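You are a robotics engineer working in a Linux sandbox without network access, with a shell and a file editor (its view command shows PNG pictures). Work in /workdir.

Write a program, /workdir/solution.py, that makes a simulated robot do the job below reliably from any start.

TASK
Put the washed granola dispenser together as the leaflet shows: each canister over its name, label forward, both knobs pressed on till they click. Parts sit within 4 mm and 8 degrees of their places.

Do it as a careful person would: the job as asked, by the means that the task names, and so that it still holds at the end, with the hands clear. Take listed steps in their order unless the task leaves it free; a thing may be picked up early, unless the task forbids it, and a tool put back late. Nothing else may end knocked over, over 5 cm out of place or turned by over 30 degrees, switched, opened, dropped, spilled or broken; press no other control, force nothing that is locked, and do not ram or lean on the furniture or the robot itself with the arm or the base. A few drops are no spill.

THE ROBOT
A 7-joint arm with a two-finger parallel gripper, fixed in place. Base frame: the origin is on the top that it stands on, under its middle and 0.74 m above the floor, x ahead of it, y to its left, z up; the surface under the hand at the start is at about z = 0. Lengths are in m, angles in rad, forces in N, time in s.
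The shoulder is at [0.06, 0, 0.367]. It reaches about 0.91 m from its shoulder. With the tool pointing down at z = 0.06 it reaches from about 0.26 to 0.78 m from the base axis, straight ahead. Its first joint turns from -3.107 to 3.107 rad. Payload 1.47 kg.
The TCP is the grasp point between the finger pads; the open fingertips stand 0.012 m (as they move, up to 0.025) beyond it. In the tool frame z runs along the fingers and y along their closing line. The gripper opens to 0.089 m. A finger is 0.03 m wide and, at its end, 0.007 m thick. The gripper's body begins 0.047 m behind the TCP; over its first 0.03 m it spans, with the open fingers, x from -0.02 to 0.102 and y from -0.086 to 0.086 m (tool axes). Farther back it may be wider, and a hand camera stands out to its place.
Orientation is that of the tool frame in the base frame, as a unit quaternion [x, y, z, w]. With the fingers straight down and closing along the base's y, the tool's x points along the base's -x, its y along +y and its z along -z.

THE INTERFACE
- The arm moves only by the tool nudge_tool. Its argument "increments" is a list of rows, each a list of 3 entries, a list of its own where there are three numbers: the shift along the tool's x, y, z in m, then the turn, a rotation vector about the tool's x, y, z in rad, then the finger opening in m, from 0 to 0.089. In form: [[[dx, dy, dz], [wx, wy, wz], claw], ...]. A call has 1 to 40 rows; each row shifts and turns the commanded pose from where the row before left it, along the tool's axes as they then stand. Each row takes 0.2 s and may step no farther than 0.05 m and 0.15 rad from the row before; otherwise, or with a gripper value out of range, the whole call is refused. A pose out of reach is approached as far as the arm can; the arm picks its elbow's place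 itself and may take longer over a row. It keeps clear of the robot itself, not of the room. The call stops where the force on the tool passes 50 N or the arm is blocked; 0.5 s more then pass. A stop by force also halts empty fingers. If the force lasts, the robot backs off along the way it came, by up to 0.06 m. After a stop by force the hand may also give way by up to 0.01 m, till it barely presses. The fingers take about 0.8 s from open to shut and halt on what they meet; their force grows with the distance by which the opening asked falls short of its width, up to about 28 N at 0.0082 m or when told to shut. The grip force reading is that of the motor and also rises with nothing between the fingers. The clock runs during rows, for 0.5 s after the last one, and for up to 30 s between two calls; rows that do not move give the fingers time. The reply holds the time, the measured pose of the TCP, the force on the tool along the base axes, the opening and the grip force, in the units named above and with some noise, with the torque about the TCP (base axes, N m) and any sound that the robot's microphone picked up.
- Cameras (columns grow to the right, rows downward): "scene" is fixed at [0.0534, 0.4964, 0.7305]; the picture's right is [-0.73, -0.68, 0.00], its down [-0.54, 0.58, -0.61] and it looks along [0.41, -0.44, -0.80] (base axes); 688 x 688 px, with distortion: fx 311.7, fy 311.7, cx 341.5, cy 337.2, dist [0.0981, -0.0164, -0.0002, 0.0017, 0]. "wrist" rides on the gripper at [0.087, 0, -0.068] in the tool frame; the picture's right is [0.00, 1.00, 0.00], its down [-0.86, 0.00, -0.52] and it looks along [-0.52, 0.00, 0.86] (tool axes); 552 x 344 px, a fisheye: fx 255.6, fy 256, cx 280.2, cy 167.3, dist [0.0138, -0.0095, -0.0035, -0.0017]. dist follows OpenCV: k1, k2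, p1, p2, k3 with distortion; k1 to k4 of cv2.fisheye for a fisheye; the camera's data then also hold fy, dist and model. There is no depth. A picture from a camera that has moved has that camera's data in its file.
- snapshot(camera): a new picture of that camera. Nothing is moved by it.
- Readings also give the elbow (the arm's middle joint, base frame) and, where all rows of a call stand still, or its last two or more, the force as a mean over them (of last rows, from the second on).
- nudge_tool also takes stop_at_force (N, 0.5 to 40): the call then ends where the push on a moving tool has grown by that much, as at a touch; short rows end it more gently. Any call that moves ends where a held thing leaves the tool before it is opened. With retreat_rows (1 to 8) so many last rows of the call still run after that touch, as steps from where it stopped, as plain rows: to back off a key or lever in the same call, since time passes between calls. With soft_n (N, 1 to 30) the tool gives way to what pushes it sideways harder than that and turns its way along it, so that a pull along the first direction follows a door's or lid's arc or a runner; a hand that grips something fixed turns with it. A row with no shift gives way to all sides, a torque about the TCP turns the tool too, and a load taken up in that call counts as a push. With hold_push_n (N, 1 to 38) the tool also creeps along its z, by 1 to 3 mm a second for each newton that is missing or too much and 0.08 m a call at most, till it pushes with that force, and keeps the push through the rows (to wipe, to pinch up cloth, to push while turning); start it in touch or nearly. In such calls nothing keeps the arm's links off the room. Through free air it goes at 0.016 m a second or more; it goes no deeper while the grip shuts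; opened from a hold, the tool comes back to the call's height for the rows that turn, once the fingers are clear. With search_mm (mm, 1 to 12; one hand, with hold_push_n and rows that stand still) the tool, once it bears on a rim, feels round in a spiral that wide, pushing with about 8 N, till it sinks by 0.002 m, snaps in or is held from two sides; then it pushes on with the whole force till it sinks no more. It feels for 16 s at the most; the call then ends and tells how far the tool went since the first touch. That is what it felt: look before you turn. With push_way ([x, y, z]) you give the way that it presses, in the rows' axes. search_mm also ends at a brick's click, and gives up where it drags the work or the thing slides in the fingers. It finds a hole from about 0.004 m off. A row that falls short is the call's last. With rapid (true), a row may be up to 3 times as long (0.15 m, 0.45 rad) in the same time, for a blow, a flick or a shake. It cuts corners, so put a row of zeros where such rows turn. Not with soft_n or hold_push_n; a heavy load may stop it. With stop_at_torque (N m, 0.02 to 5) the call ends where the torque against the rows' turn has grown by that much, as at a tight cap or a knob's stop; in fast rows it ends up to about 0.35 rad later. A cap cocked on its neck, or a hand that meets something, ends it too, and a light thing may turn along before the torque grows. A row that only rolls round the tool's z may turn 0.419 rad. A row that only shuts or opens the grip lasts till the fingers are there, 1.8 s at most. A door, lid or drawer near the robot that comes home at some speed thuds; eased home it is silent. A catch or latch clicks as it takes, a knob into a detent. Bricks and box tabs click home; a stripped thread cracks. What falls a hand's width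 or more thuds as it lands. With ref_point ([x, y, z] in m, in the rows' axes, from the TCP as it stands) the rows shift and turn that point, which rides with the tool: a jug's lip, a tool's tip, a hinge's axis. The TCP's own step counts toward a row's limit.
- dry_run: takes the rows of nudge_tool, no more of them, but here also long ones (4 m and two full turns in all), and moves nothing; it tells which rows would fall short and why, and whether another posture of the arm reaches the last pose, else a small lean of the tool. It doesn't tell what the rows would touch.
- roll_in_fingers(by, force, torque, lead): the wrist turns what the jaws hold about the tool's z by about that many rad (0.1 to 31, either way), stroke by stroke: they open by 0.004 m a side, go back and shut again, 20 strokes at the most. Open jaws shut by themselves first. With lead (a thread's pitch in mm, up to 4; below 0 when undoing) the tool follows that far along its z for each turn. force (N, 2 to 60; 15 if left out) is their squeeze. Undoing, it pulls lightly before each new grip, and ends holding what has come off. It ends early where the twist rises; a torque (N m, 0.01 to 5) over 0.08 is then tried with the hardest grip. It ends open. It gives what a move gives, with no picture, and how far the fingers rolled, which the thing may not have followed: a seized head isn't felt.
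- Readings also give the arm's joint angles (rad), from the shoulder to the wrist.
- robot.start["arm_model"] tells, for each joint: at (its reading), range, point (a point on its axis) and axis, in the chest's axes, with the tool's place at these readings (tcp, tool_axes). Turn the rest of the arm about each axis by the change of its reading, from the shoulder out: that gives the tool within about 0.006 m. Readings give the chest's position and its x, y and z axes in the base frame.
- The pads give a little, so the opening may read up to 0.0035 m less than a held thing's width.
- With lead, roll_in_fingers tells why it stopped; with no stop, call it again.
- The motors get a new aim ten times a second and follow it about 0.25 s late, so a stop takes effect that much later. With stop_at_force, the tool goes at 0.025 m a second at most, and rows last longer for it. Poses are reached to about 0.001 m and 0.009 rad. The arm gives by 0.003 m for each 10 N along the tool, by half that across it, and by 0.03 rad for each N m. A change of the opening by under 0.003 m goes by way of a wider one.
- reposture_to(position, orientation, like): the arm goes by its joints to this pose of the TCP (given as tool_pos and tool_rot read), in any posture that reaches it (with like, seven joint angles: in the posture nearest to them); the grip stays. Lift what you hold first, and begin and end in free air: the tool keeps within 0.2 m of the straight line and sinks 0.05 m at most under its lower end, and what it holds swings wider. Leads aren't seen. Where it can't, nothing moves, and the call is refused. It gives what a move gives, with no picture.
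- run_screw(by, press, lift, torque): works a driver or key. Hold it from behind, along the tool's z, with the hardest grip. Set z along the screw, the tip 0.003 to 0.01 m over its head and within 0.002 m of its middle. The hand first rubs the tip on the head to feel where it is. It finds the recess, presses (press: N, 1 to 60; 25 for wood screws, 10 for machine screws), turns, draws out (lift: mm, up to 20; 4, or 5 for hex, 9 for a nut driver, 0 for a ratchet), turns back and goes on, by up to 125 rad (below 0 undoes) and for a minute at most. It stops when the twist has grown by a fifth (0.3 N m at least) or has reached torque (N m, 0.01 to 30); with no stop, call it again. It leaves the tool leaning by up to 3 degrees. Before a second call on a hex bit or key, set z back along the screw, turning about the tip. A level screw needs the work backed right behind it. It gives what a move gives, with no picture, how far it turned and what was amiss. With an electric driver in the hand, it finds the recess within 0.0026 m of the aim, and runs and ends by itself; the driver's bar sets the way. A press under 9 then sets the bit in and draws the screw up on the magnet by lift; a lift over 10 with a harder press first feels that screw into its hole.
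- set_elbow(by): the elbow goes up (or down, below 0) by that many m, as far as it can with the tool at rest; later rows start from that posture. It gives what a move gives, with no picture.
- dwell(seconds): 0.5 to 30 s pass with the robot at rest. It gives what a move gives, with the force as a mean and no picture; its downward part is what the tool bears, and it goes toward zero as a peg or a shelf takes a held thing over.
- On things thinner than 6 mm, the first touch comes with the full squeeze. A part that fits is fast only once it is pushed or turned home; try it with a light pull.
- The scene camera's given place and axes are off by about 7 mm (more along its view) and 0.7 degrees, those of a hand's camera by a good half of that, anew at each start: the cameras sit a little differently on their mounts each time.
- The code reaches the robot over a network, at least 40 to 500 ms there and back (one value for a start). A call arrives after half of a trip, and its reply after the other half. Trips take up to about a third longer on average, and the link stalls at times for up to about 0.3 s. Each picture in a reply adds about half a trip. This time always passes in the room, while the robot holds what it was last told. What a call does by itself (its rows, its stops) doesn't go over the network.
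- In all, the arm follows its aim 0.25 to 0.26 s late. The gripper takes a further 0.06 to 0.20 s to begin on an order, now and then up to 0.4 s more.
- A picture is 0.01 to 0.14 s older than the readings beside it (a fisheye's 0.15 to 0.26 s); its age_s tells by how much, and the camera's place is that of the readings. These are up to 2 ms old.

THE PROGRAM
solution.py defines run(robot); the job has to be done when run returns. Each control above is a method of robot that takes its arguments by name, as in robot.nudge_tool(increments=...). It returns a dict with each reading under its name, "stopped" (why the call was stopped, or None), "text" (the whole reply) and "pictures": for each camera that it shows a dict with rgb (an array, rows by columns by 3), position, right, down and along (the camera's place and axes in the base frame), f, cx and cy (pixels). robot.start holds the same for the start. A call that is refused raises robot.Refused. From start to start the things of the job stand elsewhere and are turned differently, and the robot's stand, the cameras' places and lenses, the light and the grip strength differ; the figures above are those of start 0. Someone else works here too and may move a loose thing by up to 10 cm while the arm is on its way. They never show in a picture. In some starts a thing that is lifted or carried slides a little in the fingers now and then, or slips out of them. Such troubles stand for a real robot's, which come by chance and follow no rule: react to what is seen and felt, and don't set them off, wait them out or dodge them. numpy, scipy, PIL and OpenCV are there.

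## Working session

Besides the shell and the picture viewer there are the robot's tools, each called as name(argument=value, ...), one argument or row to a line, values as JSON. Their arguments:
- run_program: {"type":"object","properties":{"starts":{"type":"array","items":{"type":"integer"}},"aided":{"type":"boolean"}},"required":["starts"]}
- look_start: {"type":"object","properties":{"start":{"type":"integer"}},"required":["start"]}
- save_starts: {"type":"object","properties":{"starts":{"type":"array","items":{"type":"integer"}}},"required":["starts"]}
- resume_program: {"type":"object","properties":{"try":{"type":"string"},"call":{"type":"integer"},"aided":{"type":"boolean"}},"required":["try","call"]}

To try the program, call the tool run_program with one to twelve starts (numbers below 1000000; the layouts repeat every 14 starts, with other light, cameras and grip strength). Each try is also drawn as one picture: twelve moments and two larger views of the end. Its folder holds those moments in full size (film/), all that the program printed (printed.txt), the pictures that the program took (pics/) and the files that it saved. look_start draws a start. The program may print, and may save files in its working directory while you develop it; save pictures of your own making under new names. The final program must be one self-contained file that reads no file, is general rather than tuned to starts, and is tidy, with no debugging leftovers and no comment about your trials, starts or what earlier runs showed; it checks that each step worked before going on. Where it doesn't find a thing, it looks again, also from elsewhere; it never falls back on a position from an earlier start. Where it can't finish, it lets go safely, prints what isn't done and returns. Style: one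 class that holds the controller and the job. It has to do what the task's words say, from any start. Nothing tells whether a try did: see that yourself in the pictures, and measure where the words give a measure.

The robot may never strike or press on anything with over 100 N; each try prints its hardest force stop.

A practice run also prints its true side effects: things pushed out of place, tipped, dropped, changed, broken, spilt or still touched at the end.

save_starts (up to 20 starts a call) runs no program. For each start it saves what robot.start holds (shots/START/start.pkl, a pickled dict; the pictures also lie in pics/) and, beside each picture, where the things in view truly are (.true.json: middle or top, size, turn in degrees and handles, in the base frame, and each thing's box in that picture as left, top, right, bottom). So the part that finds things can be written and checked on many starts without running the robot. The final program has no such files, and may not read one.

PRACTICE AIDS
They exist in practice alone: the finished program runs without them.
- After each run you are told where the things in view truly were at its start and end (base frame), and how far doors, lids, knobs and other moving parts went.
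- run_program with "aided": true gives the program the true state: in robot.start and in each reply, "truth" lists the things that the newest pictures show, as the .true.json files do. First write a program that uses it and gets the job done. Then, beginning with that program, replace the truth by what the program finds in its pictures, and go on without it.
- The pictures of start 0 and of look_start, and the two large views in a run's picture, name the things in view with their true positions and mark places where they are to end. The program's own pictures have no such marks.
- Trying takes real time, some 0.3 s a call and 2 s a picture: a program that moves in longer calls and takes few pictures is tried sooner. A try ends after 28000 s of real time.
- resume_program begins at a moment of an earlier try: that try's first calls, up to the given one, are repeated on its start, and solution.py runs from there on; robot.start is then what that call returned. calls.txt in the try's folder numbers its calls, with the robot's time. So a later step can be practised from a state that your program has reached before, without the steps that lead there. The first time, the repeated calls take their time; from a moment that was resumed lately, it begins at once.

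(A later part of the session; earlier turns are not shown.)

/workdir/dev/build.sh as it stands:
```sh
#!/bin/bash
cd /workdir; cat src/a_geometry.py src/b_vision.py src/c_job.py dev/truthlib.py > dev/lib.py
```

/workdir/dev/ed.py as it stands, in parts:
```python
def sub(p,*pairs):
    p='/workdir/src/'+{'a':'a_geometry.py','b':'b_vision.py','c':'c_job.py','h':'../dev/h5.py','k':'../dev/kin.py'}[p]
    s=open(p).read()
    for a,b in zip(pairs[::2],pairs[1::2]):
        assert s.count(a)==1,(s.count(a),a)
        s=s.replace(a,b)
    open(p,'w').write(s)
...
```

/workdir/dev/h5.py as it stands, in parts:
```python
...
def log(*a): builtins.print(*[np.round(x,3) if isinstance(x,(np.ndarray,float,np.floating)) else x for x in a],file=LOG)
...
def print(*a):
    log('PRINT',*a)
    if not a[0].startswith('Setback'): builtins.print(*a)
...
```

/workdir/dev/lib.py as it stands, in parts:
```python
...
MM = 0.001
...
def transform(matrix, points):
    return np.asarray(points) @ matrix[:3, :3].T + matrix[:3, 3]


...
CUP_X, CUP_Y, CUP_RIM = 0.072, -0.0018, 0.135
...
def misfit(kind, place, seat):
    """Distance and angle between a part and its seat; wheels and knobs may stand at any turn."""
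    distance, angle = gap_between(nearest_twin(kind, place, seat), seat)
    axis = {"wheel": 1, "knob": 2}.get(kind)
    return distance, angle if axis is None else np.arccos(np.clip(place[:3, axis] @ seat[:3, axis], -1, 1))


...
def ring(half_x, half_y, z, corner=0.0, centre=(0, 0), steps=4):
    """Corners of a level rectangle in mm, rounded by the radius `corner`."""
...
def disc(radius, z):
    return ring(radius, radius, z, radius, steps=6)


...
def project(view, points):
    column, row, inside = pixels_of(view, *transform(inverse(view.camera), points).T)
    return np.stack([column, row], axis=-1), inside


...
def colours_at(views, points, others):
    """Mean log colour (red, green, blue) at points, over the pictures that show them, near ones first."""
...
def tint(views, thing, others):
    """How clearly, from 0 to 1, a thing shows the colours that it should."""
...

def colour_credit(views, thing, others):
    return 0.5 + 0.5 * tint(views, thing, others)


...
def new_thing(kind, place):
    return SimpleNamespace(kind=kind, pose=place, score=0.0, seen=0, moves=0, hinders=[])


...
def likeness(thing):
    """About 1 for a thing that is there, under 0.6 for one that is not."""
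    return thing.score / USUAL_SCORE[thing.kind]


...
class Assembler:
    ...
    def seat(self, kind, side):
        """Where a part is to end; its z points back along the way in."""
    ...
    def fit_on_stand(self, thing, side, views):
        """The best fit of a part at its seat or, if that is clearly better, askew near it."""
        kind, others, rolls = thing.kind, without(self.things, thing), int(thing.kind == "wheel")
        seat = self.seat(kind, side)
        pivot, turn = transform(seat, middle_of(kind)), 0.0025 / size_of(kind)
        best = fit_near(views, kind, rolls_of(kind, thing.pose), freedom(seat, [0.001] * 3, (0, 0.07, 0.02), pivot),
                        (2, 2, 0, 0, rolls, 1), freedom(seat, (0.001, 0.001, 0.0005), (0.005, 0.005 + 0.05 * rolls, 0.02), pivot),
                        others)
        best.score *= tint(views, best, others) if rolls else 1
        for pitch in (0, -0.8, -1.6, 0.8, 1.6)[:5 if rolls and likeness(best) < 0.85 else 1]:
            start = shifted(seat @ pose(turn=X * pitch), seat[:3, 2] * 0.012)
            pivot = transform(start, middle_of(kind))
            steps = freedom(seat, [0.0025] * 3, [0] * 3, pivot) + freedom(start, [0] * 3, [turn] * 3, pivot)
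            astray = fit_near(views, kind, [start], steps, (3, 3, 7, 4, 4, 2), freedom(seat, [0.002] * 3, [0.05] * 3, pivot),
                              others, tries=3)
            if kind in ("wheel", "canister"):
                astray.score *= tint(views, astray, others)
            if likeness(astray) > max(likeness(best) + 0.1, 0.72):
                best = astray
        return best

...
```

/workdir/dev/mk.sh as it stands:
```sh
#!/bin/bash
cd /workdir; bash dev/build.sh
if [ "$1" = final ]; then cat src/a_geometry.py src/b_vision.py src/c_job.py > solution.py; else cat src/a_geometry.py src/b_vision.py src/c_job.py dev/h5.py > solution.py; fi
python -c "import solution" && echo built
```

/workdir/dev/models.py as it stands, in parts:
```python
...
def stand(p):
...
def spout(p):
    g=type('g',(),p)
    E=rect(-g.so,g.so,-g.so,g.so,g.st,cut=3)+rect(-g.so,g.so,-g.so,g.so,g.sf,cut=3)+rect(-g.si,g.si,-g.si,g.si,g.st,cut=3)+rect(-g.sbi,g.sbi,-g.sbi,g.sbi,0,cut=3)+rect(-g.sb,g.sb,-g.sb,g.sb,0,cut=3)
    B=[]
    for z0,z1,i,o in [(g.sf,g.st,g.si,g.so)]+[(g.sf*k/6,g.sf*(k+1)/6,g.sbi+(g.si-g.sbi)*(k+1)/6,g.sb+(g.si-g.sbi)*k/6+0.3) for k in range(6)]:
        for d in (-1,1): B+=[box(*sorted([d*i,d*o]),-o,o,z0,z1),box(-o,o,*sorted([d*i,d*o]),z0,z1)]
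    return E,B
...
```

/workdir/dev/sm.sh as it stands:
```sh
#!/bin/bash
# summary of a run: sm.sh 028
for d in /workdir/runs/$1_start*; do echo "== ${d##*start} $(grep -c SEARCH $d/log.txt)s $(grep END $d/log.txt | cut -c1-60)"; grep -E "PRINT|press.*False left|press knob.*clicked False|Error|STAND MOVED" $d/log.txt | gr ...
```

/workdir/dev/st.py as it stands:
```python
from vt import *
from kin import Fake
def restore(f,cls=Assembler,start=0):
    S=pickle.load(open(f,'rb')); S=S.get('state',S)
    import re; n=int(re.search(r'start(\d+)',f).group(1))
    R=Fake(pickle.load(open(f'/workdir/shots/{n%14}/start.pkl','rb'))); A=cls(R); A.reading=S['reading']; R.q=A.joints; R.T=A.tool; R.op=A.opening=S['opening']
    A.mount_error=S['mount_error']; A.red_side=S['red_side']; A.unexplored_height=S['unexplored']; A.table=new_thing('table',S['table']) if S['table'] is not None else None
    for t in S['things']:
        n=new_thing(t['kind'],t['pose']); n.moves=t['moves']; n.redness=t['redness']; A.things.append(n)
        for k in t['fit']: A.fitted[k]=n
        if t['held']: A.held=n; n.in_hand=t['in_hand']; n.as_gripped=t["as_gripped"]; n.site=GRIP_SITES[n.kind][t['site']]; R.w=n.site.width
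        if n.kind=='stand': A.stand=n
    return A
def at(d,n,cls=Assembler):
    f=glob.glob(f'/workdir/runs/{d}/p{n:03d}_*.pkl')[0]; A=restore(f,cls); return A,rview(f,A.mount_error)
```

```bash
cd /workdir/dev; sed -i 's/02\[4-9\]/02[6-9]/' y1.py; timeout 550 ./py y1.py | tail -30
```

```text
54 E 0.90 | E 0.38 | E 0.30 | E 0.56 | E -0.15 | E 0.47 | S 1.25 | S 1.54
57 E 1.08 | E -0.05 | E 0.76 | E 0.95 | E 0.16 | E 0.56 | S 1.54 | S 1.72
60 E 0.81 | E 0.43 | E 1.02 | E 0.80 | E 0.10 | E 0.78 | S 1.46 | S 1.49
61 E 0.75 | E 0.04 | E 0.61 | E 0.78 | E 0.36 | E 0.29 | S 1.56 | S 1.47
62 E 0.46 | E 0.78 | E 1.24 | E -0.01 | E 0.65 | E 0.27 | S 1.30 | S 1.70
63 E 1.19 | E 0.50 | E 0.71 | E 0.86 | E 0.14 | E 0.61 | S 1.63 | S 1.69
54 E 0.86 | E 0.41 | E 0.28 | E 0.55 | E -0.05 | E 0.45 | S 1.25 | S 1.67
64 E 0.79 | E 0.33 | E 0.28 | E 0.57 | E -0.01 | E 0.37 | S 1.25 | S 1.39
65 E 0.95 | E 0.77 | E 1.19 | E 0.52 | E 0.22 | E 0.72 | S 1.26 | S 1.61
66 E 0.40 | E 1.56 | E 0.56 | E -0.03 | E 0.86 | E 0.21 | S 1.26 | S 1.51
67 E 0.85 | E 0.46 | E 0.69 | E 0.76 | E 0.49 | E 0.49 | S 1.61 | S 1.65
68 E 0.91 | E 0.43 | E 0.34 | E 0.61 | E -0.08 | E 0.49 | S 1.38 | S 1.38
69 E 1.38 | E 0.73 | E 1.12 | E 0.77 | E 0.62 | E 0.10 | S 1.25 | S 1.38
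70 E 0.47 | E 1.09 | E 0.14 | E 0.16 | E 0.76 | E 0.15 | S 1.54 | S 1.54
54 E 0.87 | E 0.43 | E 0.28 | E 0.58 | E -0.04 | E 0.46 | S 1.30 | S 1.61
71 E 0.79 | E 0.03 | E 1.28 | E -0.03 | E 0.30 | E 0.27 | S 1.40 | S 1.50
72 E 0.16 | E 0.42 | E 0.33 | E 0.45 | E -0.00 | E 0.57 | S 1.50 | S 1.36
73 E 0.45 | E 1.56 | E 0.51 | E 0.01 | E 0.90 | E 0.17 | S 1.35 | S 1.61
74 E 0.86 | E 0.47 | E 1.07 | E 0.93 | E 0.08 | E 0.87 | S 1.53 | S 1.62
75 E 0.67 | E 0.02 | E 0.56 | E 0.78 | E 0.35 | E 0.25 | S 1.64 | S 1.56
76 E 0.42 | E 0.73 | E 1.23 | E -0.02 | E 0.68 | E 0.26 | S 1.26 | S 1.63
77 E 1.19 | E 0.57 | E 0.77 | E 0.97 | E 0.09 | E 0.79 | S 1.59 | S 1.67
78 E 0.89 | E 0.41 | E 0.27 | E 0.53 | E -0.05 | E 0.40 | S 1.11 | S 1.34
79 E 0.70 | E 1.29 | E 0.66 | E 0.30 | E 0.58 | E 0.29 | S 1.23
80 E 0.43 | E 1.40 | E 0.62 | E 0.03 | E 0.60 | E 0.26 | S 1.34
81 E 1.03 | E 0.23 | E 0.76 | E 0.71 | E 0.27 | E 0.41 | S 0.30 | S 1.25
82 E 1.07 | E 0.43 | E 0.79 | E 0.82 | E 0.42 | E 0.46 | S 1.43 | S 2.02
83 E 0.46 | E 0.71 | E 1.20 | E -0.05 | E 0.52 | E 0.24
[-0.15 -0.03  0.51  1.19  1.56] [0.3  1.11 1.23 1.25 1.25 1.25] 1.4962678406015335
```

```bash
cd /workdir; for d in runs/0{14,15,16,17,18,19,20,21,23,25,26,27,28}_start*; do [ -f $d/log.txt ] || continue; grep -q CHAOS $d/log.txt && continue; n=$(grep -c "slipped" $d/log.txt); ok=$(grep -c "put together" $d/log.txt); echo -n "${d#runs/}:$n/$ok "; done; echo; for d in runs/0{14,15,16,17,18,19,20,21,23,25,26,27,28}_start*; do [ -f $d/log.txt ] || continue; grep -q CHAOS $d/log.txt && continue; grep -B4 "slipped" $d/log.txt | grep -E "TAKE|STOP|slipped" | cut -c1-210 | sed "s#^#${d#runs/} #"; done | grep -v TAKE | cut -c1-190 | head -60
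```

```text
014_start14:0/1 014_start16:1/1 015_start15:0/1 015_start19:0/1 015_start20:5/0 015_start21:0/1 015_start22:0/1 015_start23:0/0 015_start25:4/0 015_start26:1/0 016_start16:0/0 016_start17:0/0 016_start18:0/0 016_start20:2/0 016_start23:0/0 016_start24:0/0 016_start25:1/0 016_start26:0/0 016_start27:0/0 016_start29:0/0 016_start31:0/0 016_start32:1/0 017_start18:0/1 017_start20:1/0 017_start23:0/1 017_start24:0/1 017_start25:0/1 017_start32:2/0 020_start42:0/1 020_start43:1/1 020_start44:0/1 020_start45:1/1 020_start46:0/1 020_start47:0/1 021_start51:1/0 026_start54:0/0 026_start57:2/1 026_start60:0/1 026_start61:0/1 026_start62:0/1 026_start63:0/1 027_start54:1/1 027_start64:0/1 027_start65:4/1 027_start66:0/1 027_start67:0/1 027_start68:2/1 027_start69:4/1 027_start70:0/1 028_start54:1/1 028_start71:0/1 028_start72:0/1 028_start73:1/1 028_start74:0/1 028_start75:0/1 028_start76:0/1 028_start77:0/1 
014_start16 PRINT Setback: the wheel slipped out of the fingers.
015_start20    STOP 116 nudge_tool 12 4 move/feel_way/travel/insert/advance t 207.4 [0.3449, 0.197, 0.2153] F [0.2, -0.3, -0.6] op 0.0 17.7 stopped in row 8: the held thing left the tool; th
015_start20 PRINT Setback: the spout slipped out of the fingers.
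015_start20    STOP 518 nudge_tool 9 4 move/feel_way/insert/advance/advance t 812.6 [0.4946, 0.2449, 0.1573] F [-0.2, 1.2, 0.3] op 0.0001 18.3 stopped in row 8: the held thing left the tool;
015_start20 PRINT Setback: the knob slipped out of the fingers.
015_start20    STOP 934 nudge_tool 6 None move/leave_by/take/take/advance t 1529.3 [0.5177, 0.128, 0.0955] F [0.4, -0.4, 0.4] op 0.0001 18.5 stopped in row 6: the held thing left the tool; t
015_start20 PRINT Setback: the knob slipped out of the fingers.
015_start20    STOP 1106 nudge_tool 1 None move/settle/insert/advance/advance t 1806.2 [0.4912, 0.2513, 0.1556] F [-0.2, 0.5, 0.0] op 0.0347 0.0 None ['heard: thud']
015_start20    STOP 1107 nudge_tool 1 None move/settle/insert/advance/advance t 1807.4 [0.49, 0.2521, 0.1554] F [0.3, 0.2, -0.2] op 0.0 17.9 stopped in row 1: the held thing left the tool; t
015_start20 PRINT Setback: the knob slipped out of the fingers.
015_start20    STOP 1894 nudge_tool 7 4 move/press_home/press_home/insert/advance t 3166.3 [0.4649, 0.2707, 0.1607] F [0.7, -0.9, 0.1] op 0.0334 23.5 stopped in row 7: the force on the tool 
015_start20    STOP 1907 nudge_tool 40 4 move/press_home/press_home/insert/advance t 3183.0 [0.481, 0.2578, 0.1604] F [-0.2, 0.3, -0.7] op 0.0003 19.7 stopped in row 9: the held thing left t
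015_start20 PRINT Setback: the knob slipped out of the fingers.
015_start25 PRINT Setback: the wheel slipped out of the fingers.
015_start25 PRINT Setback: the knob slipped out of the fingers.
015_start25    STOP 912 nudge_tool 8 4 move/press_home/press_home/insert/advance t 1743.0 [0.47, 0.1139, 0.163] F [-0.3, -0.9, -0.6] op 0.0337 28.1 stopped in row 6: the force on the tool ch
015_start25    STOP 925 nudge_tool 40 4 move/press_home/press_home/insert/advance t 1767.9 [0.4713, 0.1052, 0.1618] F [0.7, 0.0, 0.3] op 0.0 23.0 stopped in row 29: the held thing left the t
015_start25 PRINT Setback: the knob slipped out of the fingers.
015_start25    STOP 1968 nudge_tool 8 6 move/press_home/press_home/insert/advance t 3860.8 [0.473, 0.1075, 0.1581] F [0.3, -0.8, 0.1] op 0.0338 28.1 stopped in row 6: the force on the tool c
015_start25    STOP 1980 nudge_tool 40 4 move/press_home/press_home/insert/advance t 3885.6 [0.4737, 0.1004, 0.1566] F [-0.2, 0.6, 0.1] op 0.0 22.7 stopped in row 30: the held thing left the
015_start25 PRINT Setback: the knob slipped out of the fingers.
015_start26 PRINT Setback: the wheel slipped out of the fingers.
016_start20    STOP 72 reposture_to 0 None travel/insert/advance/advance/run t 138.0 [0.4687, 0.3017, 0.223] F [-1.6, 2.0, 0.7] op 0.0 17.2 the held thing left the tool; the commanded pose i
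016_start20 PRINT Setback: the spout slipped out of the fingers.
016_start20    STOP 430 reposture_to 0 None travel/insert/advance/advance/run t 649.7 [0.513, 0.2268, 0.1584] F [0.2, -0.6, -0.2] op 0.0 19.2 the held thing left the tool; the commanded pose
016_start20 PRINT Setback: the knob slipped out of the fingers.
016_start25    STOP 374 reposture_to 0 None travel/insert/advance/advance/run t 664.4 [0.3271, 0.1178, 0.2486] F [-0.6, -0.5, 0.3] op 0.0 19.2 None ['heard: thud']
016_start25 PRINT Setback: the wheel slipped out of the fingers.
016_start32 PRINT Setback: the knob slipped out of the fingers.
017_start20    STOP 490 nudge_tool 4 None move/leave_by/take/take/advance t 763.5 [0.5721, 0.1182, 0.1364] F [-0.2, 0.5, 0.3] op 0.0 19.3 None ['heard: thud']
017_start20 PRINT Setback: the wheel slipped out of the fingers.
017_start32 PRINT Setback: the knob slipped out of the fingers.
017_start32 PRINT Setback: the canister slipped out of the fingers.
020_start43    STOP 221 reposture_to 0 None travel/insert/insert/advance/advance t 426.3 [0.2642, -0.5646, 0.294] F [1.0, -0.2, 0.2] op 0.0 8.6 None ['heard: thud']
020_start43 PRINT Setback: the wheel slipped out of the fingers.
020_start45    STOP 267 reposture_to 0 None travel/insert/insert/advance/advance t 497.7 [0.4834, -0.056, 0.3078] F [-0.2, -0.1, -0.1] op 0.0 17.0 the held thing left the tool; the commanded
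020_start45    STOP 268 nudge_tool 3 None heed/travel/insert/insert/advance t 498.6 [0.4834, -0.0561, 0.3077] F [0.1, 0.5, 0.5] op 0.0 17.9 stopped in row 1: the held thing left the tool; th
020_start45 PRINT Setback: the wheel slipped out of the fingers.
021_start51    STOP 207 reposture_to 0 None travel/insert/advance/advance/run t 372.9 [0.6188, 0.0282, 0.2995] F [0.1, -0.9, -0.9] op 0.0001 23.3 None ['heard: thud']
021_start51 PRINT Setback: the wheel slipped out of the fingers.
026_start57    STOP 345 reposture_to 0 None travel/insert/insert/advance/advance t 637.7 [-0.0193, -0.313, 0.1437] F [0.0, -0.9, -1.0] op 0.0001 19.5 the held thing left the tool; the comman
026_start57 PRINT Setback: the knob slipped out of the fingers.
026_start57    STOP 562 reposture_to 0 None travel/insert/insert/advance/advance t 1030.1 [0.4522, -0.5028, 0.3871] F [0.2, 0.5, -0.1] op 0.0001 20.5 the held thing left the tool; the comman
026_start57 PRINT Setback: the lid slipped out of the fingers.
027_start54 PRINT Setback: the lid slipped out of the fingers.
027_start65 PRINT Setback: the wheel slipped out of the fingers.
027_start65 PRINT Setback: the lid slipped out of the fingers.
027_start65 PRINT Setback: the canister slipped out of the fingers.
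027_start65 PRINT Setback: the lid slipped out of the fingers.
027_start68 PRINT Setback: the wheel slipped out of the fingers.
027_start68    STOP 411 nudge_tool 6 None move/leave_by/take/take/advance t 716.7 [0.6228, 0.129, 0.1908] F [-0.3, 0.6, 0.2] op 0.0 20.2 stopped in row 6: the held thing left the tool; the c
027_start68 PRINT Setback: the canister slipped out of the fingers.
027_start69    STOP 172 nudge_tool 6 None move/leave_by/take/take/advance t 368.1 [0.6021, 0.2889, 0.1077] F [0.4, 0.4, 0.1] op 0.0 17.5 stopped in row 6: the held thing left the tool; the c
027_start69    STOP 173 nudge_tool 3 None heed/move/leave_by/take/take t 369.4 [0.6022, 0.2889, 0.1077] F [0.5, 0.4, -0.4] op 0.0 17.5 stopped in row 1: the held thing left the tool; the com
027_start69 PRINT Setback: the housing slipped out of the fingers.
027_start69    STOP 218 nudge_tool 4 None move/leave_by/take/take/advance t 462.8 [0.5948, 0.3007, 0.145] F [0.2, -0.4, -1.3] op 0.0 17.7 stopped in row 4: the held thing left the tool; the 
027_start69 PRINT Setback: the housing slipped out of the fingers.
027_start69 PRINT Setback: the wheel slipped out of the fingers.
027_start69 PRINT Setback: the lid slipped out of the fingers.
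028_start54    STOP 143 reposture_to 0 None travel/insert/insert/advance/advance t 235.5 [0.3295, 0.1221, 0.2113] F [0.4, -0.3, 0.8] op 0.0 22.6 the held thing left the tool; the commanded p
```

```bash
cd /workdir/dev; cat ed.py; cat > e40.py <<'E'
from ed import *
sub('b','''def colour_credit(views, thing, others):''','''def fills_cup(views, spout, stand):
    """How clearly, from 0 to 1, a spout's dark funnel hides the white drip tray that shows through an empty cup."""
    funnel = transform(spout.pose, np.vstack([disc(radius, 3 * radius - 40) for radius in (16, 18, 20)]) * MM)
    trays = transform(stand.pose, np.vstack([ring(41, 42, 13.5, 3, (side * CUP_X / MM, -7.6)) for side in (-1, 1)]) * MM)
    contrast = (colours_at(views, trays, [stand]) - colours_at(views, funnel, [stand, spout]))[1]
    return float(np.clip((contrast - 0.3) / 0.5, 0, 1))


def colour_credit(views, thing, others):''')
sub('c','''        best.score *= tint(views, best, others) if rolls else 1
''','''        best.score *= tint(views, best, others) if rolls else fills_cup(views, best, self.stand) if kind == "spout" else 1
''')
E
./py e40.py; bash build.sh; cat > y1.py <<'E'
from st import *
import re
for d in sorted(glob.glob('../runs/02[7-9]_start*')):
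    n=d.split('/')[-1]; L=open(d+'/log.txt').read()
    out=[]
    for m in list(re.finditer(r'p(\d+)_inspect seated spout (\w+).* (\d)\n',L))[:5]:
        k=int(m.group(1)); A,v=at(n,k); vs=[at(n,j)[1] for j in range(k-int(m.group(3))+1,k+1)]
        side=min((-1,1),key=lambda s:np.linalg.norm(project(v,A.seat('spout',s)[None,:3,3])[0][0]-(280,167)))
        A.things=[t for t in A.things if not(t.kind=='spout' and np.linalg.norm((t.pose-A.seat('spout',side))[:3,3])<0.02)]
        f=A.fit_on_stand(new_thing('spout',A.seat('spout',side)),side,vs); out.append('%s %.2f %.0fmm'%(m.group(2),likeness(f),1000*misfit('spout',f.pose,A.seat('spout',side))[0]))
    print(n[-2:],' | '.join(out),flush=True)
E
timeout 550 ./py y1.py
```

```text
def sub(p,*pairs):
    p='/workdir/src/'+{'a':'a_geometry.py','b':'b_vision.py','c':'c_job.py','h':'../dev/h5.py','k':'../dev/kin.py'}[p]
    s=open(p).read()
    for a,b in zip(pairs[::2],pairs[1::2]):
        assert s.count(a)==1,(s.count(a),a)
        s=s.replace(a,b)
    open(p,'w').write(s)
def cut(p,first,after,new):
    """replace from the text `first` up to (not including) the text `after`"""
    p='/workdir/src/'+{'a':'a_geometry.py','b':'b_vision.py','c':'c_job.py','h':'../dev/h5.py','k':'../dev/kin.py'}[p]
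    s=open(p).read(); assert s.count(first)==1,(s.count(first),first); i=s.index(first); j=s.index(after,i+len(first))
    open(p,'w').write(s[:i]+new+s[j:])
54 True 1.00 1mm | True 1.03 0mm
64 True 1.11 1mm | True 1.03 0mm
65 True 1.02 0mm | True 0.97 0mm
66 True 1.11 1mm | True 0.98 1mm
67 True 1.10 0mm | True 1.02 0mm
68 True 1.13 1mm | True 1.01 1mm
69 True 1.00 0mm | True 1.01 1mm
70 True 0.98 1mm | True 0.95 0mm
54 True 1.01 1mm | True 1.00 0mm
71 True 1.11 1mm | True 1.11 1mm
72 True 0.91 1mm | True 0.93 1mm
73 True 1.07 1mm | True 1.05 1mm
74 True 0.99 1mm | True 1.08 1mm
75 True 0.90 0mm | True 0.88 1mm
76 True 1.02 0mm | True 0.95 1mm
77 True 0.94 1mm | True 0.98 1mm
78 True 0.88 0mm | True 0.96 1mm
79 True 1.06 1mm | False 0.86 25mm | False 0.76 29mm | False 0.49 4mm | False 0.50 2mm
80 True 1.13 1mm
81 True 0.85 33mm | True 1.06 1mm
82 True 0.98 1mm | True 1.08 1mm
83 False 0.47 3mm | False 0.48 2mm | False 0.50 2mm | False 0.50 1mm | False 0.45 4mm
```

```bash
cd /workdir/dev; cat > e41.py <<'E'
from ed import *
sub('c','''        best.score *= tint(views, best, others) if rolls else fills_cup(views, best, self.stand) if kind == "spout" else 1
''','''        best.score *= shows(best) if kind != "canister" else 1
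''','''            if kind in ("wheel", "canister"):
                astray.score *= tint(views, astray, others)
''','''            astray.score *= shows(astray)
''','''        """The best fit of a part at its seat or, if that is clearly better, askew near it."""
''','''        """The best fit of a part at its seat or, if that is clearly better, askew near it."""
        def shows(fit):
            if kind == "spout":
                return fills_cup(views, fit, self.stand)
            return tint(views, fit, others) if kind in ("wheel", "canister") else 1

''')
E
./py e41.py; bash build.sh; sed -i 's/02\[7-9\]/029/' y1.py; ./py y1.py; cd ..; bash dev/mk.sh
```

```text
78 True 0.88 0mm | True 0.96 1mm
79 True 1.06 1mm | False 0.86 25mm | False 0.76 29mm | False 0.49 4mm | False 0.50 2mm
80 True 1.13 1mm
81 True 0.14 1mm | True 1.06 1mm
82 True 0.98 1mm | True 1.08 1mm
83 False 0.47 3mm | False 0.48 2mm | False 0.50 2mm | False 0.50 1mm | False 0.45 4mm
built
```

run_program(
  starts=[84,85,86,87,88,89,90,91],
  aided=false,
)

```text
start 84: the program ran to its end; ended at 933 s after 499 calls; force stops 0; side effects: none; picture: runs/030_start84/film.png
truly, at the start (base frame, m): black spout middle [0.553, 0.07, 0.019], turned -20.0 degrees; wheel housing middle [0.645, -0.355, 0.025], turned -48.0 degrees; paddle wheel middle [0.687, 0.029, 0.02], turned -159.0 degrees; granola canister middle [0.805, -0.269, 0.068], turned -82.0 degrees; canister lid middle [0.826, -0.099, 0.016], turned -86.0 degrees; black spout middle [0.444, 0.057, 0.019], turned -126.0 degrees; wheel housing middle [0.5, -0.249, 0.025], turned -91.0 degrees; paddle wheel middle [0.342, 0.068, 0.02], turned -157.0 degrees; muesli canister middle [0.319, -0.198, 0.068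], turned 172.0 degrees; canister lid middle [0.162, -0.19, 0.016], turned 41.0 degrees; ribbed knob middle [0.766, 0.101, 0.011], turned 111.0 degrees; ribbed knob middle [0.216, 0.111, 0.011], turned -124.0 degrees; leaflet middle [0.142, -0.395, 0.133], turned -174.0 degrees; dispenser stand middle [0.55, -0.121, 0.08], turned -180.0 degrees
truly, at the end (base frame, m): wheel housing middle [0.623, -0.12, 0.15], turned 0.0 degrees; paddle wheel middle [0.622, -0.109, 0.15], turned 180.0 degrees; granola canister middle [0.623, -0.119, 0.231], turned 180.0 degrees; canister lid middle [0.479, -0.122, 0.307], turned 90.0 degrees; wheel housing middle [0.478, -0.12, 0.15], turned -180.0 degrees; paddle wheel middle [0.479, -0.11, 0.15], turned -180.0 degrees; muesli canister middle [0.479, -0.121, 0.231], turned -180.0 degrees; canister lid middle [0.624, -0.119, 0.307], turned 90.0 degrees; ribbed knob middle [0.622, -0.074, 0.15], turned 180.0 degrees; ribbed knob middle [0.479, -0.075, 0.15], turned -180.0 degrees; dispenser stand middle [0.55, -0.121, 0.08], turned -180.0 degrees
The dispenser is put together.

start 85: the program ran to its end; ended at 1187 s after 646 calls; force stops 0; side effects: none; picture: runs/030_start85/film.png
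truly, at the start (base frame, m): black spout middle [0.036, -0.454, 0.019], turned -157.0 degrees; wheel housing middle [0.028, -0.243, 0.025], turned -32.0 degrees; paddle wheel middle [0.003, -0.35, 0.02], turned -45.0 degrees; granola canister middle [0.271, -0.138, 0.068], turned -113.0 degrees; canister lid middle [0.124, -0.192, 0.016], turned -43.0 degrees; black spout middle [0.185, -0.529, 0.019], turned 108.0 degrees; wheel housing middle [0.407, -0.637, 0.025], turned 13.0 degrees; paddle wheel middle [0.249, -0.587, 0.02], turned -41.0 degrees; muesli canister middle [0.463, -0.499, 0.068], turned -21.0 degrees; canister lid middle [0.611, -0.63, 0.016], turned -142.0 degrees; ribbed knob middle [-0.083, -0.199, 0.011], turned 113.0 degrees; ribbed knob middle [0.258, -0.679, 0.011], turned 178.0 degrees; dispenser stand middle [0.263, -0.374, 0.08], turned -45.0 degrees
truly, at the end (base frame, m): wheel housing middle [0.212, -0.324, 0.15], turned -45.0 degrees; paddle wheel middle [0.204, -0.331, 0.15], turned -45.0 degrees; granola canister middle [0.212, -0.324, 0.231], turned -45.0 degrees; canister lid middle [0.313, -0.427, 0.307], turned 44.0 degrees; wheel housing middle [0.313, -0.425, 0.15], turned 135.0 degrees; paddle wheel middle [0.306, -0.433, 0.15], turned -45.0 degrees; muesli canister middle [0.313, -0.426, 0.231], turned -45.0 degrees; canister lid middle [0.212, -0.325, 0.307], turned -45.0 degrees; ribbed knob middle [0.179, -0.356, 0.15], turned -45.0 degrees; ribbed knob middle [0.281, -0.458, 0.15], turned 135.0 degrees; dispenser stand middle [0.263, -0.374, 0.08], turned -45.0 degrees
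The dispenser is put together.

start 86: the program ran to its end; ended at 1011 s after 493 calls; force stops 0; side effects: none; picture: runs/030_start86/film.png
truly, at the start (base frame, m): black spout middle [0.475, 0.02, 0.019], turned 137.0 degrees; wheel housing middle [0.696, -0.233, 0.025], turned -82.0 degrees; paddle wheel middle [0.72, -0.026, 0.02], turned 172.0 degrees; granola canister middle [0.704, -0.4, 0.068], turned 134.0 degrees; canister lid middle [0.825, -0.157, 0.016], turned -145.0 degrees; black spout middle [0.631, -0.03, 0.019], turned -57.0 degrees; wheel housing middle [0.081, -0.176, 0.025], turned 5.0 degrees; paddle wheel middle [0.38, -0.004, 0.02], turned 179.0 degrees; muesli canister middle [0.264, -0.251, 0.068], turned 180.0 degrees; canister lid middle [0.203, -0.121, 0.016], turned -91.0 degrees; ribbed knob middle [0.551, -0.045, 0.011], turned 90.0 degrees; ribbed knob middle [0.191, -0.009, 0.011], turned -131.0 degrees; dispenser stand middle [0.5, -0.171, 0.08], turned -180.0 degrees
truly, at the end (base frame, m): wheel housing middle [0.572, -0.17, 0.15], turned 0.0 degrees; paddle wheel middle [0.573, -0.16, 0.15], turned 180.0 degrees; granola canister middle [0.572, -0.171, 0.231], turned -180.0 degrees; canister lid middle [0.429, -0.171, 0.307], turned 0.0 degrees; wheel housing middle [0.428, -0.17, 0.15], turned 0.0 degrees; paddle wheel middle [0.428, -0.16, 0.15], turned -179.0 degrees; muesli canister middle [0.429, -0.171, 0.231], turned -180.0 degrees; canister lid middle [0.572, -0.171, 0.307], turned -90.0 degrees; ribbed knob middle [0.573, -0.125, 0.15], turned 180.0 degrees; ribbed knob middle [0.428, -0.125, 0.15], turned -179.0 degrees; dispenser stand middle [0.5, -0.171, 0.08], turned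 -180.0 degrees
The dispenser is put together.

start 87: the program ran to its end; ended at 917 s after 538 calls; force stops 0; side effects: none; picture: runs/030_start87/film.png
truly, at the start (base frame, m): black spout middle [0.616, -0.097, 0.019], turned -113.0 degrees; wheel housing middle [0.369, -0.118, 0.025], turned -10.0 degrees; paddle wheel middle [0.279, -0.074, 0.02], turned 0.0 degrees; granola canister middle [0.375, 0.235, 0.068], turned -7.0 degrees; canister lid middle [0.237, 0.08, 0.016], turned 18.0 degrees; black spout middle [0.622, 0.204, 0.019], turned 119.0 degrees; wheel housing middle [0.483, -0.055, 0.025], turned 7.0 degrees; paddle wheel middle [0.695, -0.045, 0.02], turned -1.0 degrees; muesli canister middle [0.779, 0.152, 0.068], turned -10.0 degrees; canister lid middle [0.861, -0.084, 0.016], turned 140.0 degrees; ribbed knob middle [0.503, -0.136, 0.011], turned -93.0 degrees; ribbed knob middle [0.707, 0.043, 0.011], turned 165.0 degrees; dispenser stand middle [0.5, 0.071, 0.08], turned 0.0 degrees
truly, at the end (base frame, m): wheel housing middle [0.428, 0.07, 0.15], turned 179.0 degrees; paddle wheel middle [0.428, 0.06, 0.15], turned 0.0 degrees; granola canister middle [0.428, 0.071, 0.231], turned -1.0 degrees; canister lid middle [0.572, 0.07, 0.307], turned -1.0 degrees; wheel housing middle [0.571, 0.07, 0.15], turned -180.0 degrees; paddle wheel middle [0.572, 0.06, 0.15], turned 1.0 degrees; muesli canister middle [0.571, 0.07, 0.231], turned -1.0 degrees; canister lid middle [0.428, 0.072, 0.307], turned -91.0 degrees; ribbed knob middle [0.572, 0.025, 0.15], turned -179.0 degrees; ribbed knob middle [0.427, 0.025, 0.15], turned 0.0 degrees; dispenser stand middle [0.5, 0.071, 0.08], turned 0.0 degrees
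The dispenser is put together.

start 88: the program ran to its end; ended at 975 s after 527 calls; force stops 0; side effects: none; picture: runs/030_start88/film.png
truly, at the start (base frame, m): black spout middle [0.494, -0.277, 0.019], turned 1.0 degrees; wheel housing middle [0.187, -0.136, 0.025], turned 12.0 degrees; paddle wheel middle [0.316, -0.289, 0.02], turned -3.0 degrees; granola canister middle [0.321, 0.022, 0.068], turned -91.0 degrees; canister lid middle [0.064, -0.251, 0.016], turned 27.0 degrees; black spout middle [0.789, -0.229, 0.019], turned -116.0 degrees; wheel housing middle [0.504, 0.042, 0.025], turned -35.0 degrees; paddle wheel middle [0.649, -0.277, 0.02], turned 11.0 degrees; muesli canister middle [0.648, -0.044, 0.068], turned 138.0 degrees; canister lid middle [0.86, -0.097, 0.016], turned 12.0 degrees; ribbed knob middle [0.248, -0.285, 0.011], turned 141.0 degrees; ribbed knob middle [0.416, -0.274, 0.011], turned 138.0 degrees; dispenser stand middle [0.4, -0.129, 0.08], turned 0.0 degrees
truly, at the end (base frame, m): wheel housing middle [0.327, -0.129, 0.15], turned 0.0 degrees; paddle wheel middle [0.327, -0.14, 0.15], turned 0.0 degrees; granola canister middle [0.328, -0.129, 0.231], turned 0.0 degrees; canister lid middle [0.329, -0.128, 0.307], turned 90.0 degrees; wheel housing middle [0.472, -0.13, 0.15], turned -179.0 degrees; paddle wheel middle [0.471, -0.14, 0.15], turned 1.0 degrees; muesli canister middle [0.471, -0.131, 0.231], turned 1.0 degrees; canister lid middle [0.47, -0.13, 0.307], turned 91.0 degrees; ribbed knob middle [0.327, -0.175, 0.15], turned 180.0 degrees; ribbed knob middle [0.471, -0.176, 0.15], turned 1.0 degrees; dispenser stand middle [0.4, -0.129, 0.08], turned 0.0 degrees
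The dispenser is put together.

start 89: the program ran to its end; ended at 1197 s after 648 calls; force stops 0; side effects: none; picture: runs/030_start89/film.png
truly, at the start (base frame, m): black spout middle [0.481, 0.018, 0.019], turned -75.0 degrees; wheel housing middle [0.617, -0.073, 0.025], turned 76.0 degrees; paddle wheel middle [0.563, 0.06, 0.02], turned 175.0 degrees; granola canister middle [0.62, -0.33, 0.068], turned -159.0 degrees; canister lid middle [0.77, -0.122, 0.016], turned 157.0 degrees; black spout middle [0.177, -0.128, 0.019], turned 71.0 degrees; wheel housing middle [0.181, -0.259, 0.025], turned 69.0 degrees; paddle wheel middle [0.238, 0.022, 0.02], turned -146.0 degrees; muesli canister middle [0.414, -0.326, 0.068], turned -8.0 degrees; canister lid middle [0.031, -0.231, 0.016], turned -23.0 degrees; ribbed knob middle [0.388, 0.054, 0.011], turned 133.0 degrees; ribbed knob middle [0.164, -0.015, 0.011], turned -177.0 degrees; dispenser stand middle [0.4, -0.171, 0.08], turned -180.0 degrees
truly, at the end (base frame, m): wheel housing middle [0.473, -0.17, 0.15], turned 0.0 degrees; paddle wheel middle [0.473, -0.159, 0.15], turned -180.0 degrees; granola canister middle [0.473, -0.17, 0.231], turned 180.0 degrees; canister lid middle [0.474, -0.17, 0.307], turned 180.0 degrees; wheel housing middle [0.329, -0.169, 0.15], turned 0.0 degrees; paddle wheel middle [0.329, -0.159, 0.15], turned -180.0 degrees; muesli canister middle [0.329, -0.17, 0.231], turned 180.0 degrees; canister lid middle [0.33, -0.169, 0.307], turned 0.0 degrees; ribbed knob middle [0.473, -0.124, 0.15], turned -180.0 degrees; ribbed knob middle [0.329, -0.124, 0.15], turned -180.0 degrees; dispenser stand middle [0.4, -0.171, 0.08], turned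 -180.0 degrees
The dispenser is put together.

start 90: the program ran to its end; ended at 1095 s after 608 calls; force stops 0; side effects: none; picture: runs/030_start90/film.png
truly, at the start (base frame, m): black spout middle [0.454, 0.08, 0.019], turned 147.0 degrees; wheel housing middle [0.142, 0.244, 0.025], turned 149.0 degrees; paddle wheel middle [0.38, 0.0, 0.02], turned 27.0 degrees; granola canister middle [0.174, 0.393, 0.068], turned -63.0 degrees; canister lid middle [0.199, -0.078, 0.016], turned 68.0 degrees; black spout middle [0.567, 0.153, 0.019], turned -64.0 degrees; wheel housing middle [0.577, 0.4, 0.025], turned -131.0 degrees; paddle wheel middle [0.651, 0.289, 0.02], turned 26.0 degrees; muesli canister middle [0.507, 0.488, 0.068], turned 36.0 degrees; canister lid middle [0.72, 0.421, 0.016], turned -25.0 degrees; ribbed knob middle [0.32, -0.133, 0.011], turned -169.0 degrees; ribbed knob middle [0.568, 0.595, 0.011], turned 121.0 degrees; dispenser stand middle [0.374, 0.263, 0.08], turned 45.0 degrees
truly, at the end (base frame, m): wheel housing middle [0.324, 0.211, 0.15], turned -135.0 degrees; paddle wheel middle [0.332, 0.204, 0.15], turned 45.0 degrees; granola canister middle [0.324, 0.212, 0.231], turned 45.0 degrees; canister lid middle [0.323, 0.212, 0.307], turned 135.0 degrees; wheel housing middle [0.425, 0.313, 0.15], turned -135.0 degrees; paddle wheel middle [0.433, 0.306, 0.15], turned 45.0 degrees; muesli canister middle [0.425, 0.312, 0.231], turned 45.0 degrees; canister lid middle [0.425, 0.313, 0.307], turned -45.0 degrees; ribbed knob middle [0.458, 0.281, 0.15], turned -135.0 degrees; ribbed knob middle [0.357, 0.179, 0.15], turned 45.0 degrees; dispenser stand middle [0.374, 0.263, 0.08], turned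 45.0 degrees
The dispenser is put together.

start 91: the program ran to its end; ended at 1043 s after 555 calls; force stops 0; side effects: none; picture: runs/030_start91/film.png
truly, at the start (base frame, m): black spout middle [0.501, 0.013, 0.019], turned -115.0 degrees; wheel housing middle [0.724, -0.16, 0.025], turned -151.0 degrees; paddle wheel middle [0.658, -0.01, 0.02], turned -150.0 degrees; granola canister middle [0.79, -0.296, 0.068], turned -121.0 degrees; canister lid middle [0.876, -0.113, 0.016], turned 153.0 degrees; black spout middle [0.192, 0.032, 0.019], turned -121.0 degrees; wheel housing middle [0.572, -0.335, 0.025], turned 49.0 degrees; paddle wheel middle [0.313, -0.021, 0.02], turned 166.0 degrees; muesli canister middle [0.264, -0.249, 0.068], turned -76.0 degrees; canister lid middle [0.077, -0.24, 0.016], turned 32.0 degrees; ribbed knob middle [0.752, -0.077, 0.011], turned 128.0 degrees; ribbed knob middle [0.185, -0.067, 0.011], turned -88.0 degrees; dispenser stand middle [0.5, -0.171, 0.08], turned -180.0 degrees
truly, at the end (base frame, m): wheel housing middle [0.572, -0.17, 0.15], turned 0.0 degrees; paddle wheel middle [0.573, -0.16, 0.15], turned 180.0 degrees; granola canister middle [0.573, -0.171, 0.231], turned 180.0 degrees; canister lid middle [0.572, -0.172, 0.307], turned 180.0 degrees; wheel housing middle [0.429, -0.17, 0.15], turned 0.0 degrees; paddle wheel middle [0.429, -0.16, 0.15], turned 180.0 degrees; muesli canister middle [0.429, -0.171, 0.231], turned -180.0 degrees; canister lid middle [0.43, -0.171, 0.307], turned 0.0 degrees; ribbed knob middle [0.573, -0.125, 0.15], turned 0.0 degrees; ribbed knob middle [0.429, -0.125, 0.15], turned 180.0 degrees; dispenser stand middle [0.5, -0.171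, 0.08], turned -180.0 degrees
The dispenser is put together.
```

```bash
cd /workdir; dev/sm.sh 030; ls runs/030_start84 | grep -v pkl; cat runs/030_start84/printed.txt | head; tail -3 runs/030_start84/calls.txt | cut -c1-300; ls runs/030_start84/film runs/030_start84/pics | head -30
```

```text
== 84 0s END t 932.4 cpu 163.087 pics 91 calls 499
housing moved.|housing moved.|
== 85 2s END t 1187.0 cpu 219.302 pics 119 calls 646
wheel slipped.|lid slipped.|
== 86 0s END t 1010.6 cpu 169.81 pics 90 calls 493
   press wheel False left 22.616|
== 87 1s END t 917.0 cpu 177.23 pics 101 calls 538
spout moved.|
== 88 0s END t 974.3 cpu 173.366 pics 94 calls 527

== 89 2s END t 1196.2 cpu 191.563 pics 121 calls 648
housing moved.|knob slipped.|   press lid False left 4.468 clicked True|
== 90 1s END t 1094.8 cpu 203.232 pics 109 calls 608
knob slipped.|
== 91 1s END t 1042.1 cpu 174.499 pics 103 calls 555
housing moved.|
calls.txt
calls2.txt
film
film.png
log.txt
pics
printed.txt
solution.py
The dispenser is put together.
496 931.1 s reposture_to
497 932.4 s dwell
498 932.6 s snapshot
runs/030_start84/film:
00_0s.png
01_26s.png
02_69s.png
03_123s.png
04_155s.png
05_225s.png
06_281s.png
07_398s.png
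08_507s.png
09_633s.png
10_881s.png
11_933s.png

runs/030_start84/pics:
000_scene.json
000_scene.png
000_wrist.json
000_wrist.png
006_wrist.json
006_wrist.png
010_wrist.json
010_wrist.png
014_wrist.json
014_wrist.png
018_wrist.json
018_wrist.png
023_wrist.json
023_wrist.png
027_wrist.json
```

View /workdir/runs/030_start89/film.png

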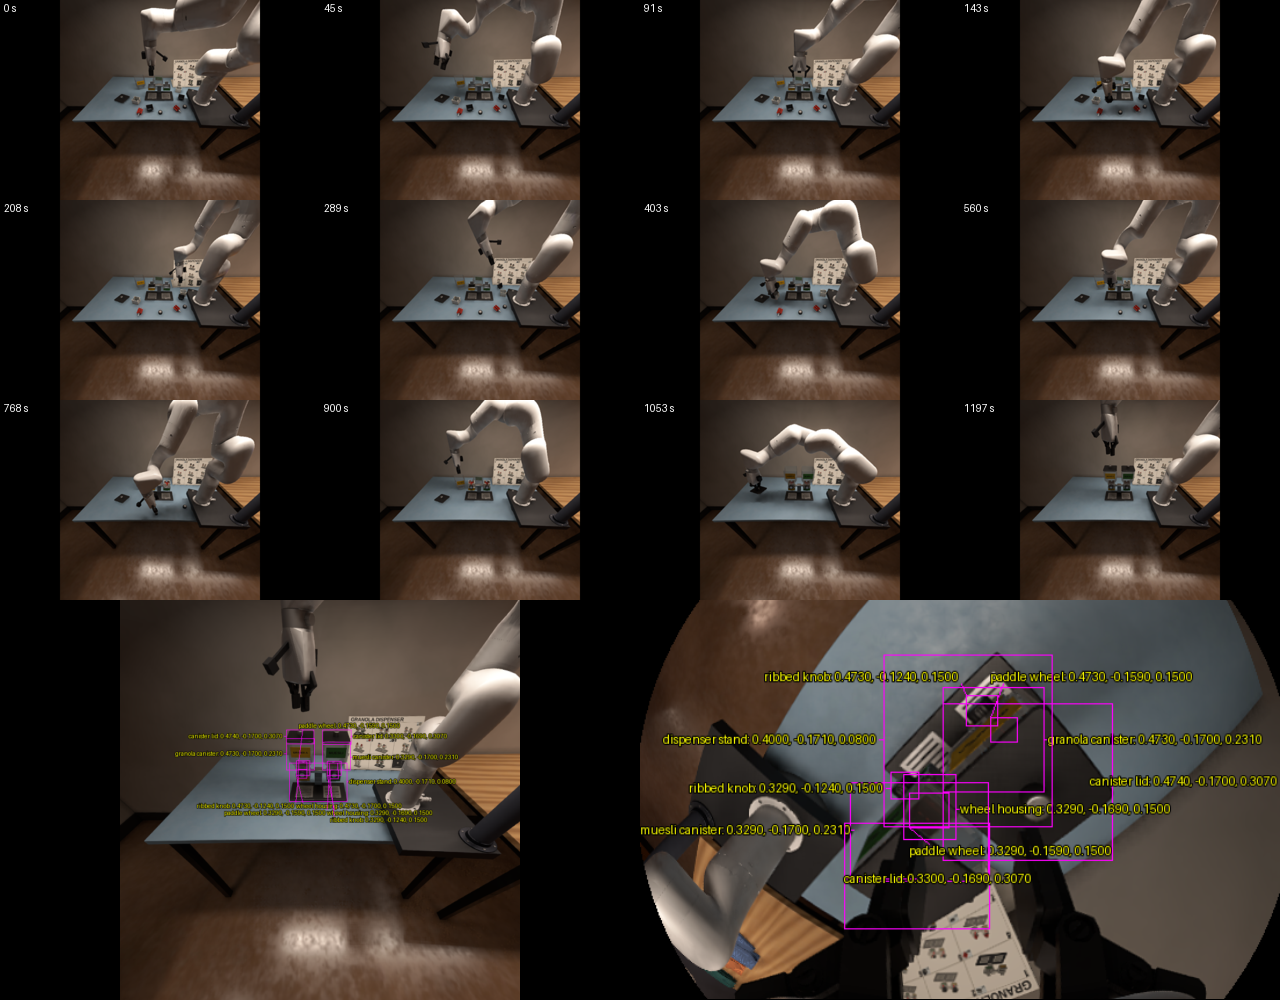

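```bash
cd /workdir/dev; (for k in wheel spout housing; do timeout 540 ./py mc.py $k 0 3; done > m1.txt 2>&1 &) ; for k in knob lid canister; do timeout 180 ./py mc.py $k 0 3; done > m2.txt 2>&1; cat m1.txt m2.txt | cut -c1-200
```

```text
FAIL wheel L0 s1 rest0 loc [0.09 0.01] r 0.48  {reach wheel} 1s
ok   wheel L8 s0 rest0 loc [-0.24 -0.12] r 0.17  whH6.2/24[rt None 11s] whH7.2/24[rt 5 9s]>put wh2.5/7 {there is no clear way} 24s
wheel 41 of 42
FAIL spout L3 s0 rest0 loc [-0.06  0.  ] r 0.44  {reach spout} 1s
FAIL spout L7 s0 rest2 loc [ 0.29 -0.15] r 0.21  wh2.6/15>put {reach spout} 20s
spout 40 of 42
FAIL housing L0 s0 rest0 loc [0.08 0.03] r 0.49  {reach housing} 1s
FAIL housing L1 s1 rest1 loc [0.11 0.03] r 0.57  ho1.0/15 {reach housing} 1s
FAIL housing L1 s2 rest0 loc [-0.06  0.02] r 0.39  {reach housing} 0s
FAIL housing L3 s0 rest1 loc [ 0.02 -0.03] r 0.54  ho0.8/7 {reach housing} 1s
FAIL knob L0 s0 rest1 loc [ 0.38 -0.23] r 0.19  {reach knob} 1s
Traceback (most recent call last):
  File "/workdir/dev/mc.py", line 53, in <module>
    ok,txt=trial(kind,i,seed); res.append(ok)
           ~~~~~^^^^^^^^^^^^^
  File "/workdir/dev/mc.py", line 43, in trial
    try: k.advance()
         ~~~~~~~~~^^
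  File "/workdir/dev/mc.py", line 7, in advance
    def advance(s): return Assembler.advance(s)
                           ~~~~~~~~~~~~~~~~~^^^
  File "/workdir/dev/lib.py", line 1958, in advance
    return self.insert(side)
           ~~~~~~~~~~~^^^^^^
  File "/workdir/dev/lib.py", line 1830, in insert
    if arrived and press(kind, goal, way):
                   ~~~~~^^^^^^^^^^^^^^^^^
  File "/workdir/dev/lib.py", line 1796, in press_knob
    before, pushing = self.short_of(goal, way), np.dot(self.reading["force"], way)
                                                       ~~~~~~~~~~~~^^^^^^^^^
KeyError: 'force'
FAIL lid L0 s0 rest0 loc [-0.09  0.03] r 0.66  {reach lid} 2s
FAIL lid L0 s1 rest0 loc [-0.1  -0.01] r 0.66  {reach lid} 1s
FAIL lid L0 s2 rest2 loc [0.37 0.05] r 0.25  liA1.7/40 {reach lid} 1s
FAIL lid L1 s0 rest0 loc [0.07 0.02] r 0.52  li1.1/32 {reach lid} 3s
FAIL lid L1 s1 rest0 loc [ 0.08 -0.02] r 0.54  li1.6/15 {reach lid} 8s
FAIL lid L2 s0 rest0 loc [ 0.08 -0.02] r 0.45  {reach lid} 1s
FAIL lid L2 s2 rest2 loc [-0.26 -0.04] r 0.77  liC1.0/15 {reach lid} 3s
FAIL lid L4 s0 rest1 loc [-0.06 -0.  ] r 0.36  {reach lid} 0s
FAIL lid L4 s2 rest3 loc [-0.21 -0.05] r 0.26  {reach lid} 0s
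FAIL lid L5 s0 rest1 loc [-0.08  0.  ] r 0.51  li0.3/7 {reach lid} 2s
FAIL lid L5 s1 rest1 loc [0.39 0.03] r 0.20  li0.3/7 {reach lid} 2s
FAIL lid L8 s0 rest1 loc [ 0.21 -0.1 ] r 0.62  {reach lid} 0s
FAIL lid L8 s2 rest1 loc [ 0.2  -0.06] r 0.61  {reach lid} 0s
FAIL lid L10 s0 rest1 loc [-0.09  0.04] r 0.43  {reach lid} 0s
FAIL lid L11 s0 rest3 loc [-0.18  0.05] r 0.31  {reach lid} 0s
FAIL canister L0 s0 rest2 loc [-0.23  0.12] r 0.75  caD2.4/6>put {reach canister} 4s
FAIL canister L0 s2 rest3 loc [-0.22  0.09] r 0.73  caE2.4/1>put {reach canister} 3s
FAIL canister L3 s1 rest5 loc [0.21 0.08] r 0.73  caE5.6/52>put {reach canister} 9s
FAIL canister L4 s0 rest4 loc [-0.11  0.18] r 0.30  caD6.9/1>put {reach canister} 4s
FAIL canister L4 s2 rest5 loc [0.2  0.05] r 0.61  li3.8/32>put caE5.0/52>put {reach canister} 12s
FAIL canister L5 s1 rest2 loc [-0.06  0.24] r 0.64  caD2.0/6>put {reach canister} 5s
FAIL canister L5 s2 rest4 loc [-0.01  0.16] r 0.55  {reach canister} 2s
```

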